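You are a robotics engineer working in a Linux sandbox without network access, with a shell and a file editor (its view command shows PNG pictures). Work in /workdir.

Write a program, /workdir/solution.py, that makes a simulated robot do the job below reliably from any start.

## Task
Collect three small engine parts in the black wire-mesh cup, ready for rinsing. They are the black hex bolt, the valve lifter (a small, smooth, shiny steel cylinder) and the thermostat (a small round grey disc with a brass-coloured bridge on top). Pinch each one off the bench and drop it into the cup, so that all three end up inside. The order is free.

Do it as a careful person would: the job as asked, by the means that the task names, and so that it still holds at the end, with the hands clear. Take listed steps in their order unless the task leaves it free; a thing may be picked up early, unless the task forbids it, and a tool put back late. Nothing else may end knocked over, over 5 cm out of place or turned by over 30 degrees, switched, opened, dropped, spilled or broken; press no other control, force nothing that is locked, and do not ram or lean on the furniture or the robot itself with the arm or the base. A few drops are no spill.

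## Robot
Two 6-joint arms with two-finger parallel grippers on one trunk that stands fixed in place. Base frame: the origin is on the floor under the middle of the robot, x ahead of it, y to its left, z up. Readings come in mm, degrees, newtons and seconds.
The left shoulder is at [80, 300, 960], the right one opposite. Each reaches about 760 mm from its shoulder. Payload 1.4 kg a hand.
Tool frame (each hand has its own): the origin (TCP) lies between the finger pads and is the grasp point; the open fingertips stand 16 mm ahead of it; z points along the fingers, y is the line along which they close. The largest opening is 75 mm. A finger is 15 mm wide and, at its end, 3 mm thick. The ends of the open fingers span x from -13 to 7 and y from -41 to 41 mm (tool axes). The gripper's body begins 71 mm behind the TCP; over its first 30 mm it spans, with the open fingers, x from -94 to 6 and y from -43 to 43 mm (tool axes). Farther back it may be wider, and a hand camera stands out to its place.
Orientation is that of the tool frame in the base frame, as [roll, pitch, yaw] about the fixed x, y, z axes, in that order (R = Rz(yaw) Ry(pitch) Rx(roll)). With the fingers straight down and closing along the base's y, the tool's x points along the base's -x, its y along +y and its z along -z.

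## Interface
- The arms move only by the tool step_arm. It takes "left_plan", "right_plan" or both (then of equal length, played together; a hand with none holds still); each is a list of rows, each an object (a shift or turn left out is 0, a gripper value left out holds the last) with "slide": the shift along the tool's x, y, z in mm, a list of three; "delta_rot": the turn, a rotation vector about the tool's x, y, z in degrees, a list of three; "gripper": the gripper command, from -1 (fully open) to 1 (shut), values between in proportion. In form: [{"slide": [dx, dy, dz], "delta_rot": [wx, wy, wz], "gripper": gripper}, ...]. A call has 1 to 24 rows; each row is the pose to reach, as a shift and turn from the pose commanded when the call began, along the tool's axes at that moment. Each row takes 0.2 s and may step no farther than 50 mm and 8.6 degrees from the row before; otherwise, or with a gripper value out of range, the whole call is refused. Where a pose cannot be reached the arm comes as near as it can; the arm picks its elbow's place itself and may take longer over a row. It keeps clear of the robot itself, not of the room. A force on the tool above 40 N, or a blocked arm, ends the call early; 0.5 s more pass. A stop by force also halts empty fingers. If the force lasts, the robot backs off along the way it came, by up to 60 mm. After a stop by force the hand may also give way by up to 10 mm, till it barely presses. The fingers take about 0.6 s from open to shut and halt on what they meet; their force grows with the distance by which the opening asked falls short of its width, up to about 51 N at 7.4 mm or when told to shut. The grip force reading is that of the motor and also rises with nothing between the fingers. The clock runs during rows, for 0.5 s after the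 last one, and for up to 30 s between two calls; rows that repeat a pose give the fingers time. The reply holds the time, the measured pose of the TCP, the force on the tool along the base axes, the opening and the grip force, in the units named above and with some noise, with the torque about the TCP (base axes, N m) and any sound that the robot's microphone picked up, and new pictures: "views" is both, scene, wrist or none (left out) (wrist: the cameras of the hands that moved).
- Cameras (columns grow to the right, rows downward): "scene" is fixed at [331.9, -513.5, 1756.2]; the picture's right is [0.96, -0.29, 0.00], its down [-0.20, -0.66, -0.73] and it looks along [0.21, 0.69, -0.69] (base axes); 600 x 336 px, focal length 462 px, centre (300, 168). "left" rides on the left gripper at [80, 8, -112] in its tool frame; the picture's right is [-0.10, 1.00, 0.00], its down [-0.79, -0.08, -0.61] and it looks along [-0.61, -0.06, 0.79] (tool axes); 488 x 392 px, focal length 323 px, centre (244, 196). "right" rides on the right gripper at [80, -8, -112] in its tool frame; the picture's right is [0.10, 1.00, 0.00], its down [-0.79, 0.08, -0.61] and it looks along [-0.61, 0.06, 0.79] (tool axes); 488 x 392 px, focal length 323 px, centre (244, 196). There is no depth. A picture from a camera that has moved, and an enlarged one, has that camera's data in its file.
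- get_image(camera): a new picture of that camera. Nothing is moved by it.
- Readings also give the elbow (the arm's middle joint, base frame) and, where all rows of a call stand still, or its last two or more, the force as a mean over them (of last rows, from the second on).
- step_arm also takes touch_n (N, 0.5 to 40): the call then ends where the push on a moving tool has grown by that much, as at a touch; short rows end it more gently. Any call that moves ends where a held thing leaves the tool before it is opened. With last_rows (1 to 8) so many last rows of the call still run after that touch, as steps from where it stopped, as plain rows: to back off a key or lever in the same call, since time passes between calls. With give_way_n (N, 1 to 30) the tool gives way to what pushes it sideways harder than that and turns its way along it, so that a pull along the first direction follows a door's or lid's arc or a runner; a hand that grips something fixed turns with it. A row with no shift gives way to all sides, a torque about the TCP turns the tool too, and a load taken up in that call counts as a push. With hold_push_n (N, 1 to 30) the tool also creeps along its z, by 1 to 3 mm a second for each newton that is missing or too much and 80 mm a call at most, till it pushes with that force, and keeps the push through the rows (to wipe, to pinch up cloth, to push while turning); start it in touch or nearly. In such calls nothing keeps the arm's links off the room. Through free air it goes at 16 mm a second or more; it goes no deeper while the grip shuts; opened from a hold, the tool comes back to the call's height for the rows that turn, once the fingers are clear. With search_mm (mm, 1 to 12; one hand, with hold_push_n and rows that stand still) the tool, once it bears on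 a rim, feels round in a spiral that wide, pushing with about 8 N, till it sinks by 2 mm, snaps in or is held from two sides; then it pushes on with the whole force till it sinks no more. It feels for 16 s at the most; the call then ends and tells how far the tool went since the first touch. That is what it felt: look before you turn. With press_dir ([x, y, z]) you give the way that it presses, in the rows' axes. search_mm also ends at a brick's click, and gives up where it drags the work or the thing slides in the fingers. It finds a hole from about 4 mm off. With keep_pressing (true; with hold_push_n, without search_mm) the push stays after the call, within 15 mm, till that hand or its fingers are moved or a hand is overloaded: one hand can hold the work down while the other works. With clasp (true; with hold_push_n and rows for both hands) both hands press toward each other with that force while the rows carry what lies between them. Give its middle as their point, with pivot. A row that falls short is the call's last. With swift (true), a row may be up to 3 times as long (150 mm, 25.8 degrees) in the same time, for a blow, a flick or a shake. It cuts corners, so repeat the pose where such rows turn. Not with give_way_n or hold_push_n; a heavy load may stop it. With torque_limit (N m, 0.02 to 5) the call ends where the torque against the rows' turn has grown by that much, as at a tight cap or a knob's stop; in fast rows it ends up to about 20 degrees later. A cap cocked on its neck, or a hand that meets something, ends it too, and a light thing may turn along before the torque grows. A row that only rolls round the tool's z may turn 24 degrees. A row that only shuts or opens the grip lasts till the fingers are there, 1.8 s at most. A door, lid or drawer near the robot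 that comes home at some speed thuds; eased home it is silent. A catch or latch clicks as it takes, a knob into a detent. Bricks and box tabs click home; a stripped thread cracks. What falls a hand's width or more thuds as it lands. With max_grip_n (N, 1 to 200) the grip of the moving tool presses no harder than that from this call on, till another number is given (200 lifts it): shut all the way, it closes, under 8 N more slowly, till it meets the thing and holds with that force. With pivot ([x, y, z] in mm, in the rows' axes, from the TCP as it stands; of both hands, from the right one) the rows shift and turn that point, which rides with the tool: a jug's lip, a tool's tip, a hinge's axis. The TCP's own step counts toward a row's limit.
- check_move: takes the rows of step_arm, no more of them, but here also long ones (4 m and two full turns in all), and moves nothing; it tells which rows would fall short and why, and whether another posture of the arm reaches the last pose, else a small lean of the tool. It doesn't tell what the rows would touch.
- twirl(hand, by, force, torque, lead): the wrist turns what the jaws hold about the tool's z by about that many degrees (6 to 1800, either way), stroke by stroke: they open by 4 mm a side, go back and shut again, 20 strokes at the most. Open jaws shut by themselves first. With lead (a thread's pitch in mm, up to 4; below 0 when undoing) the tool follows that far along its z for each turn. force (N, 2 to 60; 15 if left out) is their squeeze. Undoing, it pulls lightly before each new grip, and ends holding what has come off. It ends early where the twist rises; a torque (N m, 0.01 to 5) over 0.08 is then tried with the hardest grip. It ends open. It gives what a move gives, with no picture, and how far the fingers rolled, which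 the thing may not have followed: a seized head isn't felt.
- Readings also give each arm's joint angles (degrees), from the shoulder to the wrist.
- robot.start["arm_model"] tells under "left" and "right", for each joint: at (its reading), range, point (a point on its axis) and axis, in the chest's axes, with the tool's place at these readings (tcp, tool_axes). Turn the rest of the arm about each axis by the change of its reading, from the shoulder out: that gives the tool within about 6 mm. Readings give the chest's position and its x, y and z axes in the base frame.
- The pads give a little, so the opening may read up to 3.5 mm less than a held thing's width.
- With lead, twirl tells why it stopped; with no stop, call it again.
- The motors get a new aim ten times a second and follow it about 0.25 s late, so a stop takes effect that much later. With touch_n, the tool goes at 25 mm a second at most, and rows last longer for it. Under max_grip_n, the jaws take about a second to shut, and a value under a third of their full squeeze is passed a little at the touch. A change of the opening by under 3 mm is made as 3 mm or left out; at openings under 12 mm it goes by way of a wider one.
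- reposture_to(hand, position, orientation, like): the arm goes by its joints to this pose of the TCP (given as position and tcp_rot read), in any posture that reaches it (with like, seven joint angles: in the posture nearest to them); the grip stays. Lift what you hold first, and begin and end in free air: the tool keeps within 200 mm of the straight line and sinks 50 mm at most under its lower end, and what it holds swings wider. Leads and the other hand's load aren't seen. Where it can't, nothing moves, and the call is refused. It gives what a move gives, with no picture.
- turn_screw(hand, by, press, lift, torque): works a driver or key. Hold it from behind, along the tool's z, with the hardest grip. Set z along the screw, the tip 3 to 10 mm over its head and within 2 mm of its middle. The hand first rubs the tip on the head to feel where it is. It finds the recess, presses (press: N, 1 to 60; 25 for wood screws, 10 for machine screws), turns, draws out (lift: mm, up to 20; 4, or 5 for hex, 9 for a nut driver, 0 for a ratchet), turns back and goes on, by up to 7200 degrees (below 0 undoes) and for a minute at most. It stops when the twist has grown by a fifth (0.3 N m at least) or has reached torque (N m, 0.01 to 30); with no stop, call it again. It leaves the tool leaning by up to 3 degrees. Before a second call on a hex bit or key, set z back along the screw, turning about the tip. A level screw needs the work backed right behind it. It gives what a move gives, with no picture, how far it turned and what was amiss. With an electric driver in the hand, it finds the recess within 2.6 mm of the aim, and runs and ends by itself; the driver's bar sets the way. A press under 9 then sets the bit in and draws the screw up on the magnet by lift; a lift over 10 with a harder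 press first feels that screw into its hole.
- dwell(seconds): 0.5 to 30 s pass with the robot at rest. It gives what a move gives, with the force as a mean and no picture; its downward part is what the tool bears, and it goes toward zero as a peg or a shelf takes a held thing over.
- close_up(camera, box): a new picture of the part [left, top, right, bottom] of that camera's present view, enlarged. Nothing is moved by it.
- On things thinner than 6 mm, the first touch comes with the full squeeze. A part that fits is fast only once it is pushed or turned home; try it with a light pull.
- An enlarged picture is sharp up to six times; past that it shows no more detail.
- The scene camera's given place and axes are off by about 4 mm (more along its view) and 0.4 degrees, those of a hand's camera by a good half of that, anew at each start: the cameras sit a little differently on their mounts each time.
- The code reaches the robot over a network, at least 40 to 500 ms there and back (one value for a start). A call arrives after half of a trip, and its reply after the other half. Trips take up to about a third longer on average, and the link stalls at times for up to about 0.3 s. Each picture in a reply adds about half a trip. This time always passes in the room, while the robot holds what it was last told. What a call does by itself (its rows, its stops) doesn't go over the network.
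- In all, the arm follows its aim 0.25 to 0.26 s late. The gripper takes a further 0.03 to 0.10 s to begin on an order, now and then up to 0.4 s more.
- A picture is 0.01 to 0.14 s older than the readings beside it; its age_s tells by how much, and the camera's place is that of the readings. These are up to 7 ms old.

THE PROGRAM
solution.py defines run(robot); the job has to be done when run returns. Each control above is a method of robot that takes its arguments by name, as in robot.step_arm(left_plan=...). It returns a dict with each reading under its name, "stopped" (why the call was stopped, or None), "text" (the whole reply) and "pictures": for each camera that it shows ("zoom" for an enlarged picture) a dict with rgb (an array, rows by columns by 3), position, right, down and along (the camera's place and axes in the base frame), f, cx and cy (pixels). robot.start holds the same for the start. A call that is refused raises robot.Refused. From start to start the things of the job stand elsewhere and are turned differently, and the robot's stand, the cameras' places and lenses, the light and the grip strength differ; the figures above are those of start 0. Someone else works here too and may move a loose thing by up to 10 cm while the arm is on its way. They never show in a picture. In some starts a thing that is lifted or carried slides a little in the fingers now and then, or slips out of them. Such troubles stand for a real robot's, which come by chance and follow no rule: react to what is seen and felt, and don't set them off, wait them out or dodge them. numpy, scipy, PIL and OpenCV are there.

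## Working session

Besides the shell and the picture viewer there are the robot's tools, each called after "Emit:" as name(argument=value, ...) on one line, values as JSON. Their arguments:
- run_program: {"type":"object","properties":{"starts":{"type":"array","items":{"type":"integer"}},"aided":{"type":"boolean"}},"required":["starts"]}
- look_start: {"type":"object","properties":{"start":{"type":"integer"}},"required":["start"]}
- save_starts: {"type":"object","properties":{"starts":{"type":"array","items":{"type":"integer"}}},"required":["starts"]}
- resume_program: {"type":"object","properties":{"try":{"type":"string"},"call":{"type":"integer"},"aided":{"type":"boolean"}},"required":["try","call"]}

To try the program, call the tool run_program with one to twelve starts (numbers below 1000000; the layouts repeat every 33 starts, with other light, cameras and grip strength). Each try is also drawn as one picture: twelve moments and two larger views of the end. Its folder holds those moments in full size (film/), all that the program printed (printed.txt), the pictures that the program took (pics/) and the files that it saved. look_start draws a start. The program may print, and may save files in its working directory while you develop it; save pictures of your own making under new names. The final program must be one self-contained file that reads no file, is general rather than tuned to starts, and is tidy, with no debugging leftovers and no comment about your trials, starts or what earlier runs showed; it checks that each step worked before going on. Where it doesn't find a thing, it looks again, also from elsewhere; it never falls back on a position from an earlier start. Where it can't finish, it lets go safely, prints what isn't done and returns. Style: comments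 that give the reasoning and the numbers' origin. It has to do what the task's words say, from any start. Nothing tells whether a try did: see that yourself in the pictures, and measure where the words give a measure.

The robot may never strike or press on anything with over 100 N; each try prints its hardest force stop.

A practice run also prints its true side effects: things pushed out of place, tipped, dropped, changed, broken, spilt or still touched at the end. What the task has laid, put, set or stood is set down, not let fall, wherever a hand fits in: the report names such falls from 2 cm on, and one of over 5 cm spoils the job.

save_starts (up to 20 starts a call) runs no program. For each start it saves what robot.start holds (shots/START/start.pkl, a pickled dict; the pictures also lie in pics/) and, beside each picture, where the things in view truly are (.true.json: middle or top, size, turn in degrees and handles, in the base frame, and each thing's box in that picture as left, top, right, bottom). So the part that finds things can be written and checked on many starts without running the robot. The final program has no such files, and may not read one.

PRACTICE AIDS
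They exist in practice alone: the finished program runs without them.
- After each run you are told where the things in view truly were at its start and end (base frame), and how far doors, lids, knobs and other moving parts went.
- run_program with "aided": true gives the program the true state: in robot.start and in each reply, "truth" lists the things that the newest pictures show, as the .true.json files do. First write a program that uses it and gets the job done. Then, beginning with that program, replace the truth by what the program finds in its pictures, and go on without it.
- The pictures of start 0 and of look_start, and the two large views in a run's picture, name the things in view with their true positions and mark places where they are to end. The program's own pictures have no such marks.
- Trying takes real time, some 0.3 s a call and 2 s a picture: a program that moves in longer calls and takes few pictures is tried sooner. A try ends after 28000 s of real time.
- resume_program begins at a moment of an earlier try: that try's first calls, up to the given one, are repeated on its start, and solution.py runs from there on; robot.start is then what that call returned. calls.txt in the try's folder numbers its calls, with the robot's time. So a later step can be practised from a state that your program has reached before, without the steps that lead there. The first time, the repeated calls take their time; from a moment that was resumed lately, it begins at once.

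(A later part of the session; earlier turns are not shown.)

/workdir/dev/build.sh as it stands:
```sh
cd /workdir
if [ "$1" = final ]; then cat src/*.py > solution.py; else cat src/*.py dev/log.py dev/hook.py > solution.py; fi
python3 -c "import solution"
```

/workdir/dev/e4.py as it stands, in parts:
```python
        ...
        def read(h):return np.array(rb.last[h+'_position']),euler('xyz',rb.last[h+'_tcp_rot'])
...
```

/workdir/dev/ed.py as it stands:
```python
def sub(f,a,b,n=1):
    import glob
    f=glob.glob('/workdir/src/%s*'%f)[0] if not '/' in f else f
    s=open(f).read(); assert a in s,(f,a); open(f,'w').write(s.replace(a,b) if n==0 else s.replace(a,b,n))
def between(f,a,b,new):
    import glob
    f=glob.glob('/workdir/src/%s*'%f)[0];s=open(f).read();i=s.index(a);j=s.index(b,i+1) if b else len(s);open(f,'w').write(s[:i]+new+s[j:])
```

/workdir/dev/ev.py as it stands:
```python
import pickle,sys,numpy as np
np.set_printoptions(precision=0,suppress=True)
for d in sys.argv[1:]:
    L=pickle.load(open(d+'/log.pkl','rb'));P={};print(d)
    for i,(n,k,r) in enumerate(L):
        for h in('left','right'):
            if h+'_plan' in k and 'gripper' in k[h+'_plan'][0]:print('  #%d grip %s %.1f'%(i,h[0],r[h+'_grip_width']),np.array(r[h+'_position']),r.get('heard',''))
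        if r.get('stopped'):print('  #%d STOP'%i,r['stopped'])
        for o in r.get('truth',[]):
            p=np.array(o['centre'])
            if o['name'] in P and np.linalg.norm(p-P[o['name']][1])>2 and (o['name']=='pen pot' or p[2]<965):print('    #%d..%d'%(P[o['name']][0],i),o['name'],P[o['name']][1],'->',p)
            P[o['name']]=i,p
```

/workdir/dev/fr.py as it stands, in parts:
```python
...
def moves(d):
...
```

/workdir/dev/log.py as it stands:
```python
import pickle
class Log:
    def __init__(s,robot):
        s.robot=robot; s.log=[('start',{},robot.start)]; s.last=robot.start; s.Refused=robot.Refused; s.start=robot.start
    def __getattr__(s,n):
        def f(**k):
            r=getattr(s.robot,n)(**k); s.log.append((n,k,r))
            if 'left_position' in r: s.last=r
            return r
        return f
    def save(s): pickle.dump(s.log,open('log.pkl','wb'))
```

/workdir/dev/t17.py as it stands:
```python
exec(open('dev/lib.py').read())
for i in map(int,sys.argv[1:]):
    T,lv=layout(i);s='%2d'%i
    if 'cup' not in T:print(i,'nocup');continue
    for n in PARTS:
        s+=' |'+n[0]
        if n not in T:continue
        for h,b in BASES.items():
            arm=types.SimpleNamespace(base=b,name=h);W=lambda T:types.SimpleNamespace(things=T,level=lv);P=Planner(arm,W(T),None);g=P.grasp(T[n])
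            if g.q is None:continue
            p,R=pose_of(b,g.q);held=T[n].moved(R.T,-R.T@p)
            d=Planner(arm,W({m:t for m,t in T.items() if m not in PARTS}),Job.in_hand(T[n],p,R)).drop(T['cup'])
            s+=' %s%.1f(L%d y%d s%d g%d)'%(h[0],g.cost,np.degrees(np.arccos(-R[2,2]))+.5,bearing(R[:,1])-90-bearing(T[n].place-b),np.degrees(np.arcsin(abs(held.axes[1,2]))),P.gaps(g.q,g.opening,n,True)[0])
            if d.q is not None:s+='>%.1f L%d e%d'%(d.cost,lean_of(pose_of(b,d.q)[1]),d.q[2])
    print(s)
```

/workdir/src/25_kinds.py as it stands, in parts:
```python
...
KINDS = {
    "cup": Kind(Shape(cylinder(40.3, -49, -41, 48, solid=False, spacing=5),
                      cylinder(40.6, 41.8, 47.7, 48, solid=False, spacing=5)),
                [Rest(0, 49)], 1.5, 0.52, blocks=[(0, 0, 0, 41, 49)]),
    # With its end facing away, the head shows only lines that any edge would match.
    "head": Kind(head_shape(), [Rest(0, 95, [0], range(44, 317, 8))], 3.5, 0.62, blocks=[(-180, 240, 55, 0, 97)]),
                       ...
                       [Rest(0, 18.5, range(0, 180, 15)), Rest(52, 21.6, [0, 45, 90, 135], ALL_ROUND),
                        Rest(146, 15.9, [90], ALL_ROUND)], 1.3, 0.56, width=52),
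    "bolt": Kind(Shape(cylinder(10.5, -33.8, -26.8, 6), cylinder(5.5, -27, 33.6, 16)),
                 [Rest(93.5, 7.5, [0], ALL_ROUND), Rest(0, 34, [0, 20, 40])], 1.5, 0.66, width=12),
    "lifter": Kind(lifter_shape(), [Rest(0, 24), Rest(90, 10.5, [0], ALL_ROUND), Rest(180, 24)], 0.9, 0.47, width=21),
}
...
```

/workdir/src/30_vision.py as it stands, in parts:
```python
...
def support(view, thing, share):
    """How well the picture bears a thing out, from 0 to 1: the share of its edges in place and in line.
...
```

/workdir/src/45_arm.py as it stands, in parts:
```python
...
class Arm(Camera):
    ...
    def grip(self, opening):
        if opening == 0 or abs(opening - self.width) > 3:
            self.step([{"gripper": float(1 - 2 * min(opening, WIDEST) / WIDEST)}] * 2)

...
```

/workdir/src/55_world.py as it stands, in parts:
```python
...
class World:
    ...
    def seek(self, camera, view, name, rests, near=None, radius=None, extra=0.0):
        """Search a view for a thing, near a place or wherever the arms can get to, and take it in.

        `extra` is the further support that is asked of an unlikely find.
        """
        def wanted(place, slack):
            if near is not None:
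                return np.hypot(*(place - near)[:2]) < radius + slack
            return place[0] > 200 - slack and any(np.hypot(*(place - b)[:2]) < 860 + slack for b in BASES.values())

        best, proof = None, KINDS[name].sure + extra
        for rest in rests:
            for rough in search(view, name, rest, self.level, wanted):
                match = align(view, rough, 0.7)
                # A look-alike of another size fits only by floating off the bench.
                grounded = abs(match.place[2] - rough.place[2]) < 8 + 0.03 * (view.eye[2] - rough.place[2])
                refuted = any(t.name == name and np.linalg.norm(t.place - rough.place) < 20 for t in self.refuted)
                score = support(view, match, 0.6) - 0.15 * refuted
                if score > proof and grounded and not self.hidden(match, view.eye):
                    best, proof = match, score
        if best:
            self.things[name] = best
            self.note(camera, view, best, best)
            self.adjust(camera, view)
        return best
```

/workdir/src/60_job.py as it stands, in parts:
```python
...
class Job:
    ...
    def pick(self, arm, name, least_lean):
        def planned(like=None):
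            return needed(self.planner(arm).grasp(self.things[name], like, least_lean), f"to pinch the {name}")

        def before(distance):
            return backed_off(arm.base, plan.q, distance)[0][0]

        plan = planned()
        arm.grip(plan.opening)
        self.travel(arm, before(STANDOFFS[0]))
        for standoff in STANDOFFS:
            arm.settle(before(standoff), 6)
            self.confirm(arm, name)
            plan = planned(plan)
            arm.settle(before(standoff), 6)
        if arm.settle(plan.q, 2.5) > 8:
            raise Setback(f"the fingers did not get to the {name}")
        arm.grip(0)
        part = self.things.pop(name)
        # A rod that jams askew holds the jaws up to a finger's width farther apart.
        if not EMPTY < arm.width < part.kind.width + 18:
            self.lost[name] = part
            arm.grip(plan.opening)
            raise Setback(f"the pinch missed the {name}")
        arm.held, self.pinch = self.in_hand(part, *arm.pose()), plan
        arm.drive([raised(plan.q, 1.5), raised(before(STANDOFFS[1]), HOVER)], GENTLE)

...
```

```bash
cd /workdir; python3 - <<'E'
exec(open('/workdir/dev/ed.py').read())
sub('25','1.3, 0.56, width=52','1.3, 0.54, width=52')
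sub('25','0.9, 0.47, width=21','0.9, 0.51, width=21')
sub('55','''                refuted = any(t.name == name and np.linalg.norm(t.place - rough.place) < 20 for t in self.refuted)
                score = support(view, match, 0.6) - 0.15 * refuted
''','''                refuted = any(t.rest is rest and np.linalg.norm(t.place - rough.place) < 15 for t in self.refuted)
                score = support(view, match, 0.6) - 0.15 * refuted - 0.03 * KINDS[name].rests.index(rest)
''')
sub('60','''            self.lost[name] = part
            arm.grip(plan.opening)
''','''            self.lost[name] = part
            self.world.refuted.append(part)
            arm.grip(plan.opening)
''')
E
sh dev/build.sh
```

```text
(no output)
```

Emit:
run_program(starts=[3,5,7,10,15,19,23,27,30,31,32,14], aided=true)

```text
start 3: the program ran to its end; ended at 208 s after 112 calls; force stops 0; side effects: none; picture: runs/010_start3/film.png
truly, at the start (base frame, mm): hex bolt middle [577.0, 25.0, 906.0], turned -147.0 degrees; pen pot middle [730.0, 227.0, 945.0], turned -111.0 degrees; gummed valve lifter middle [493.0, 194.0, 920.0], turned -25.0 degrees; thermostat middle [617.0, -73.0, 906.0], turned 174.0 degrees; timing gear middle [509.0, 343.0, 908.0], turned -88.0 degrees; rocker arm middle [749.0, -276.0, 906.0], turned 6.0 degrees
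truly, at the end (base frame, mm): hex bolt middle [757.0, 221.0, 939.0], turned 48.0 degrees; pen pot middle [753.0, 225.0, 945.0], turned -120.0 degrees; gummed valve lifter middle [759.0, 209.0, 929.0], turned -72.0 degrees; thermostat middle [751.0, 236.0, 912.0], turned -105.0 degrees
Done: the three parts were dropped into the cup, and none lies around it.

start 5: the simulator could not run this start; take another

start 7: the simulator could not run this start; take another

start 10: the program did not end by itself; ended at 21 s after 18 calls; force stops 0; side effects: none; picture: runs/010_start10/film.png
truly, at the start (base frame, mm): hex bolt middle [635.0, 35.0, 915.0], turned -34.0 degrees; pen pot middle [758.0, 63.0, 954.0], turned 180.0 degrees; gummed valve lifter middle [554.0, 37.0, 929.0], turned 156.0 degrees; thermostat middle [651.0, -94.0, 916.0], turned -93.0 degrees; timing gear middle [574.0, 290.0, 917.0], turned -95.0 degrees; ball bearing middle [581.0, 497.0, 914.0], turned -93.0 degrees; rocker arm middle [735.0, -356.0, 916.0], turned -2.0 degrees; twin-cam head middle [772.0, 491.0, 1000.0], turned -95.0 degrees; water pump middle [772.0, -113.0, 952.0], turned -92.0 degrees
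truly, at the end (base frame, mm): hex bolt middle [635.0, 35.0, 915.0], turned -34.0 degrees; pen pot middle [758.0, 63.0, 954.0], turned 180.0 degrees; gummed valve lifter middle [554.0, 37.0, 929.0], turned 156.0 degrees; thermostat middle [651.0, -94.0, 916.0], turned -93.0 degrees

start 15: the program ran to its end; ended at 261 s after 120 calls; force stops 0; side effects: none; picture: runs/010_start15/film.png
truly, at the start (base frame, mm): hex bolt middle [529.0, 93.0, 909.0], turned -165.0 degrees; pen pot middle [661.0, 25.0, 948.0], turned -74.0 degrees; gummed valve lifter middle [579.0, 20.0, 923.0], turned 163.0 degrees; thermostat middle [523.0, -217.0, 909.0], turned 179.0 degrees; timing gear middle [542.0, 224.0, 911.0], turned -94.0 degrees; ball bearing middle [543.0, 432.0, 907.0], turned -92.0 degrees; water pump middle [671.0, -173.0, 945.0], turned -91.0 degrees; twin-cam head middle [733.0, 431.0, 994.0], turned -93.0 degrees; oil filter middle [540.0, 645.0, 949.0], turned -87.0 degrees
truly, at the end (base frame, mm): hex bolt middle [661.0, 22.0, 936.0], turned 156.0 degrees; pen pot middle [669.0, 30.0, 948.0], turned -73.0 degrees; gummed valve lifter middle [657.0, 43.0, 940.0], turned -177.0 degrees; thermostat middle [680.0, 29.0, 915.0], turned -90.0 degrees
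Setback: the lifter is not where it was
Done: the three parts were dropped into the cup, and none lies around it.

start 19: the program did not end by itself; ended at 19 s after 18 calls; force stops 0; side effects: none; picture: runs/010_start19/film.png
truly, at the start (base frame, mm): hex bolt middle [621.0, 156.0, 908.0], turned 13.0 degrees; pen pot middle [778.0, 194.0, 947.0], turned 91.0 degrees; gummed valve lifter middle [543.0, 126.0, 922.0], turned 38.0 degrees; thermostat middle [618.0, -178.0, 908.0], turned -142.0 degrees; timing gear middle [552.0, 316.0, 910.0], turned -91.0 degrees; rocker arm middle [791.0, -313.0, 908.0], turned 3.0 degrees; twin-cam head middle [733.0, 533.0, 993.0], turned -90.0 degrees
truly, at the end (base frame, mm): hex bolt middle [621.0, 156.0, 908.0], turned 13.0 degrees; pen pot middle [778.0, 194.0, 947.0], turned 91.0 degrees; gummed valve lifter middle [543.0, 126.0, 922.0], turned 38.0 degrees; thermostat middle [618.0, -178.0, 908.0], turned -142.0 degrees

start 23: the program ran to its end; ended at 280 s after 139 calls; force stops 0; side effects: none; picture: runs/010_start23/film.png
truly, at the start (base frame, mm): hex bolt middle [517.0, -77.0, 905.0], turned -35.0 degrees; pen pot middle [771.0, 59.0, 944.0], turned 30.0 degrees; gummed valve lifter middle [539.0, 8.0, 919.0], turned -145.0 degrees; thermostat middle [549.0, -263.0, 906.0], turned -4.0 degrees; timing gear middle [542.0, 219.0, 907.0], turned -97.0 degrees; ball bearing middle [556.0, 426.0, 904.0], turned -95.0 degrees; twin-cam head middle [746.0, 414.0, 990.0], turned -97.0 degrees; oil filter middle [567.0, 640.0, 945.0], turned -91.0 degrees
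truly, at the end (base frame, mm): hex bolt middle [791.0, 61.0, 933.0], turned 143.0 degrees; pen pot middle [785.0, 35.0, 944.0], turned 44.0 degrees; gummed valve lifter middle [784.0, 41.0, 910.0], turned -96.0 degrees; thermostat middle [786.0, 25.0, 929.0], turned -4.0 degrees
Done: the three parts were dropped into the cup, and none lies around it.

start 27: the program ran to its end; ended at 247 s after 114 calls; force stops 0; side effects: none; picture: runs/010_start27/film.png
truly, at the start (base frame, mm): hex bolt middle [483.0, -265.0, 911.0], turned 109.0 degrees; pen pot middle [785.0, -101.0, 950.0], turned -40.0 degrees; gummed valve lifter middle [586.0, -144.0, 925.0], turned 38.0 degrees; thermostat middle [566.0, -342.0, 911.0], turned 96.0 degrees; ball bearing middle [600.0, 261.0, 909.0], turned -98.0 degrees; oil filter middle [622.0, 474.0, 951.0], turned -94.0 degrees; timing gear middle [575.0, 55.0, 913.0], turned -100.0 degrees; twin-cam head middle [790.0, 239.0, 996.0], turned -100.0 degrees; rocker arm middle [648.0, -560.0, 911.0], turned -7.0 degrees
truly, at the end (base frame, mm): hex bolt middle [800.0, -103.0, 941.0], turned -162.0 degrees; pen pot middle [797.0, -96.0, 950.0], turned -38.0 degrees; gummed valve lifter middle [796.0, -78.0, 942.0], turned 147.0 degrees; thermostat middle [788.0, -94.0, 915.0], turned 118.0 degrees
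Done: the three parts were dropped into the cup, and none lies around it.

start 30: the program ran to its end; ended at 373 s after 203 calls; force stops 0; side effects: none; picture: runs/010_start30/film.png
truly, at the start (base frame, mm): hex bolt middle [678.0, 90.0, 914.0], turned 67.0 degrees; pen pot middle [794.0, 99.0, 953.0], turned 115.0 degrees; gummed valve lifter middle [562.0, 241.0, 928.0], turned -82.0 degrees; thermostat middle [546.0, 9.0, 915.0], turned -163.0 degrees; timing gear middle [557.0, 336.0, 916.0], turned -97.0 degrees; ball bearing middle [571.0, 543.0, 913.0], turned -95.0 degrees; twin-cam head middle [762.0, 530.0, 999.0], turned -97.0 degrees
truly, at the end (base frame, mm): hex bolt middle [678.0, 90.0, 914.0], turned 67.0 degrees; pen pot middle [807.0, 95.0, 953.0], turned 118.0 degrees; gummed valve lifter middle [814.0, 76.0, 933.0], turned -48.0 degrees; thermostat middle [788.0, 90.0, 926.0], turned 151.0 degrees
Setback: no clear pose in reach to pinch the bolt
Setback: no clear pinch for: bolt
Setback: the left arm is held back
Setback: no clear pose in reach to pinch the bolt
Setback: no clear pinch for: bolt
Setback: no clear pose in reach to pinch the bolt
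Setback: no clear pinch for: bolt
Setback: no clear pose in reach to pinch the bolt
Setback: no clear pinch for: bolt
Not known to be in the cup: bolt

start 31: the simulator could not run this start; take another

start 32: the program ran to its end; ended at 286 s after 137 calls; force stops 0; side effects: none; picture: runs/010_start32/film.png
truly, at the start (base frame, mm): hex bolt middle [595.0, 91.0, 905.0], turned -98.0 degrees; pen pot middle [811.0, 176.0, 944.0], turned 71.0 degrees; gummed valve lifter middle [648.0, 151.0, 919.0], turned 110.0 degrees; thermostat middle [601.0, -157.0, 905.0], turned 164.0 degrees; timing gear middle [567.0, 307.0, 907.0], turned -87.0 degrees; ball bearing middle [546.0, 514.0, 903.0], turned -86.0 degrees; rocker arm middle [773.0, -273.0, 905.0], turned 6.0 degrees; twin-cam head middle [735.0, 534.0, 990.0], turned -87.0 degrees
truly, at the end (base frame, mm): hex bolt middle [786.0, 179.0, 928.0], turned -124.0 degrees; pen pot middle [792.0, 177.0, 944.0], turned 76.0 degrees; gummed valve lifter middle [790.0, 194.0, 909.0], turned 94.0 degrees; thermostat middle [794.0, 169.0, 910.0], turned 51.0 degrees
Done: the three parts were dropped into the cup, and none lies around it.

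start 14: the simulator could not run this start; take another
```

```bash
cd /workdir; ls runs/010_start10 runs/010_start5 2>&1; cat runs/010_start10/printed.txt; tail -3 runs/010_start10/trace.txt runs/010_start19/trace.txt runs/010_start10/calls.txt 2>&1| cut -c1-200; free -m; nproc; df -h /workdir /tmp | cat; du -sh runs; ls -la runs/010_start3/log.pkl; ps aux --sort=-rss | head -5 | cut -c1-150
```

```text
runs/010_start10:
calls.txt
film
film.png
pics
printed.txt
solution.py
trace.txt
v01_scene.jpg

runs/010_start5:
pics
printed.txt
solution.py
trace.txt
v01_scene.jpg
tail: option used in invalid context -- 3
               total        used        free      shared  buff/cache   available
Mem:            3984         350        3297          13         559        3634
Swap:              0           0           0
2
Filesystem      Size  Used Avail Use% Mounted on
/dev/vda        252G  3.1G   79G   4% /
/dev/vda        252G  3.1G   79G   4% /
1.6G	runs
-rw-r--r-- 1 agent agent 34212876 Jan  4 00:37 runs/010_start3/log.pkl
USER       PID %CPU %MEM    VSZ   RSS TTY      STAT START   TIME COMMAND
root         1  0.5  0.3  66644 14356 ?        S<Ll Jan03   0:57 /process_api --firecracker-init --addr 0.0.0.0:2024 --max-ws-buffer-size 32768 --bloc
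agent    12288  0.0  0.1   7112  4200 ?        R    00:41   0:00 ps aux --sort=-rss
agent      450  0.0  0.0   6360  3592 ?        Ss   Jan03   0:00 bash /dev/fd/3
```

```bash
cd /workdir; sed -n '/PICK left bolt/,$p' runs/010_start30/trace.txt | cut -c1-170 | head -16; grep -B5 -A4 "held back" runs/010_start30/trace.txt | cut -c1-170|head -20; python3 dev/t17.py 30
```

```text
153.8 #83 PICK left bolt 0
162.4 #84   grip 75.0 -> 75.0 [ 609.4  186.7 1038.8] 
164.2 #85     drive l 1 to [618.  76. 961.] L50 off [ 0.1 -0.8  3.1] dq [-0.  -0.8  1.1 -1.1 -0.1  0.3] w 75.0
164.2 #86 look 16 left cup 0.74 pump 0.67 bolt 0.85 seen ['cup', 'pump', 'bolt'] lvl 901.9 err [ 0.2  0.4  0.3 -0.1 -1.7 -0.3 -0.5  2.   2. ]
164.2 #86   confirmed bolt [679.6  85.4 908.8]
164.2 #86 SETBACK in pick no clear pose in reach to pinch the bolt
164.2 #86 RECOVER
164.2 #86 RECOVER
164.2 #86 RECOVER
164.2 #86 RECOVER
164.2 #86 SURVEY
168.3 #87     drive l 1 to [ 352.  149. 1127.] L29 off [0.3 2.8 2.3] dq [ 0.5 -0.2 -0.4  0.3 -0.2  0.5] w 75.0
173.5 #88     drive l 1 to [ 117.  627. 1127.] L29 off [-0.1 -1.6  1.2] dq [-0.1 -0.7  0.5 -0.3  0.2 -0.1] w 75.0
173.5 #98 look 17 scene  seen [] lvl 901.9 err [-0.  -2.3 -3.4 -0.6  0.1 -0.1]
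173.5 #98   seek cup FOUND [808.7  89.7 951.3] 0 0.76@808,89/0 0.41@587,756/0 0.28@863,154/0 cpu 94
173.5 #98   seek head FOUND [732.9 346.7 997.4] 0 0.84@732,346/0 0.52@745,453/0 0.40@880,287/0 cpu 98
173.5 #98   seek gear FOUND [558.8 329.5 914.8] 0 0.77@558,329/0 0.25@1076,316/0 0.24@855,143/0 cpu 106
173.5 #98   seek bolt FOUND [680.   86.1 909.6] 93.5 0.84@680,86/93 0.48@724,-83/93 0.47@571,823/93 cpu 111
207.9 #99     drive l 1 to [ 390.  307. 1127.] L29 off [ 4.8 -1.9 -3. ] dq [-0.2  1.4 -1.   0.2 -0.2 -0.3] w 75.0
209.2 #100     drive l 1 to [ 390.  307. 1127.] L22 off [ 9.7 -0.9  0.4] dq [-0.2  0.3 -0.  -2.1  0.1 -0.2] w 75.0
209.2 #105 look 18 left head 0.78 pump 0.62 gear 0.67 bolt 0.80 seen ['head', 'pump', 'gear', 'bolt'] lvl 901.6 err [ 0.2  0.4  0.4 -0.3 -1.9 -0.4 -0.5  2.1  2.1]
213.0 #106 SETBACK in drive the left arm is held back
213.0 #106 SETBACK in survey the left arm is held back
213.0 #106 RECOVER
214.0 #107 RECOVER
214.0 #107 INSPECT
217.2 #108     drive l 1 to [ 627.  141. 1032.] L50 off [-3.4  3.6  1.4] dq [ 0.1 -1.   1.2  0.1  0.3  0. ] w 75.0
30 |t l1.4(L30 y0 s0 g58)>3.9 L96 e33 r1.4(L32 y0 s0 g57) |b l18.1(L50 y28 s57 g6)>6.7 L96 e40 |l l1.2(L26 y-16 s0 g24)>3.6 L92 e36
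```

```bash
cd /workdir; dmesg 2>&1 | grep -i -E "oom|killed|permitted" | tail -4 | cut -c1-200; python3 - <<'E'
exec(open('dev/fr.py').read().split("if __name__")[0])
L=pickle.load(open('runs/010_start30/log.pkl','rb'))
print(len(L[106][1]['left_plan']),{k:v for k,v in L[106][2].items() if 'left' in k and k!='text'})
for m in moves('runs/010_start30'):
    if 99<=m['i']<=106:print(m['i'],m['c1'],m['q1'])
E
python3 dev/ev.py runs/010_start15 | tail -12; grep -B3 -A8 "SETBACK in confirm" runs/010_start15/trace.txt | cut -c1-170; for d in 3 23 27 32; do python3 dev/ev.py runs/010_start$d | grep -E "runs|pen pot|grip . (7|4|50)"; done
```

```text
5 {'left_position': [395.1, 246.8, 1130.9], 'left_tcp_rot': [177.9, 24.8, 169.5], 'left_wrist_force': [2.2, -0.8, 0.7], 'left_wrist_torque': [0.0, 0.01, 0.1], 'left_grip_width': 75.0, 'left_gripper_force': 0.0, 'left_joint angles': [10.0, 12.0, 0.0, 55.5, 87.6, 92.0, -0.4], 'left_elbow': [133.9, 287.0, 1218.0], 'left hand out of reach, approached as far as the arm can': 'row 3 (row 3: joint 4 at its end (1 is at the shoulder); short by 28.0 mm and 5.0 degrees)', "left joints allow a turn about the tool's z of": [120.0, -120.0]}
99 [ 0.4  4.6 67.3 79.4  1.7  0.2] [ 0.5  4.9 66.8 79.4  1.5 -0. ]
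100 [ 0.5 12.2 55.8 87.8  2.   0.5] [ 0.5 12.  56.  87.6  1.8  0.1]
  #61 grip l 48.1 [ 112.  616. 1127.] 
  #70 grip l 10.6 [525.  96. 914.] 
    #70..71 hex bolt [529.  94. 909.] -> [512.  93. 951.]
  #78 grip l 41.6 [ 665.   33. 1039.] 
    #77..78 hex bolt [ 666.   29. 1049.] -> [664.  25. 946.]
    #77..78 pen pot [671.  28. 948.] -> [669.  29. 948.]
    #77..78 thermostat [663.  30. 913.] -> [671.  26. 913.]
  #91 grip r 19.8 [576.  23. 944.] 
  #99 grip r 50.8 [ 660.   27. 1074.] 
    #98..99 hex bolt [664.  25. 946.] -> [661.  22. 936.]
    #98..99 gummed valve lifter [ 664.   27. 1041.] -> [657.  43. 940.]
    #98..99 thermostat [671.  26. 913.] -> [680.  29. 915.]
237.3 #102 INSPECT
244.9 #103     drive r 1 to [ 532.   61. 1028.] L50 off [ 1.8 -0.   3.1] dq [-0.1 -0.5  0.7 -1.1 -0.2  0. ] w 50.8
244.9 #108 look 21 right cup 0.63 head 0.81 gear 0.67 lift 0.32 seen ['cup', 'head', 'gear'] lvl 898.2 err [-0.   0.9  0.2  2.7  0.1 -1.7  6.5 -0.7  0.3]
244.9 #108 SETBACK in confirm the lifter is not where it was
244.9 #108 SETBACK in inspect the lifter is not where it was
244.9 #108 RECOVER
244.9 #108 RECOVER
250.7 #109     drive r 1 to [ 327.  -99. 1125.] L29 off [-2.3  0.9  3.5] dq [ 0.4 -0.8  0.2 -0.4 -0.1  0. ] w 50.8
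256.4 #110     drive r 1 to [ 124. -626. 1125.] L29 off [ 0.5 -3.6 -2.9] dq [-0.   1.3 -1.   0.4  0.  -0.1] w 50.8
256.4 #120 look 22 scene cup 0.73 head 0.78 gear 0.69 pump 0.61 seen ['cup', 'head', 'gear', 'pump'] lvl 898.2 err [ 0.2  0.2 -1.3  0.  -0.  -0. ]
256.4 #120   seek thermostat no   0.34@688,-5/146 0.33@611,70/146 0.32@758,207/0 cpu 137
256.4 #120   seek bolt no   0.55@767,213/0 0.49@697,-156/0 0.43@646,-2/0 cpu 139
runs/010_start3
  #59 grip l 75.0 [ 731.  230. 1047.] thud
    #58..59 pen pot [730. 227. 945.] -> [752. 225. 945.]
  #80 grip l 75.0 [ 560.  212. 1073.] 
  #97 grip l 42.5 [ 712.  235. 1060.] 
runs/010_start23
  #45 grip l 48.0 [ 116.  616. 1118.] 
  #61 grip l 41.5 [ 770.   65. 1039.] thud
    #60..61 pen pot [771.  59. 944.] -> [780.  56. 944.]
  #65 grip l 74.7 [ 565.  170. 1061.] 
    #79..80 pen pot [780.  56. 944.] -> [785.  39. 944.]
  #97 grip r 75.0 [529.  -4. 915.] 
  #106 grip l 75.0 [ 114.  614. 1124.] 
  #124 grip l 75.0 [ 783.   62. 1034.] 
    #123..124 pen pot [785.  39. 944.] -> [785.  35. 944.]
runs/010_start27
  #58 grip r 75.1 [ 791.  -99. 1030.] thud
    #57..58 pen pot [ 785. -101.  950.] -> [796. -96. 950.]
  #80 grip r 41.5 [ 784. -102. 1042.] 
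  #84 grip r 74.5 [ 618. -266. 1034.] 
runs/010_start32
  #61 grip l 50.7 [ 816.  179. 1050.] thud, thud
    #60..61 pen pot [811. 176. 944.] -> [790. 181. 944.]
  #78 grip r 74.5 [579. -20. 919.] 
  #87 grip l 74.6 [ 114.  623. 1127.] 
  #105 grip l 75.0 [ 809.  180. 1042.] 
    #104..105 pen pot [790. 181. 944.] -> [792. 178. 944.]
  #122 grip l 41.7 [ 800.  177. 1050.] 
```

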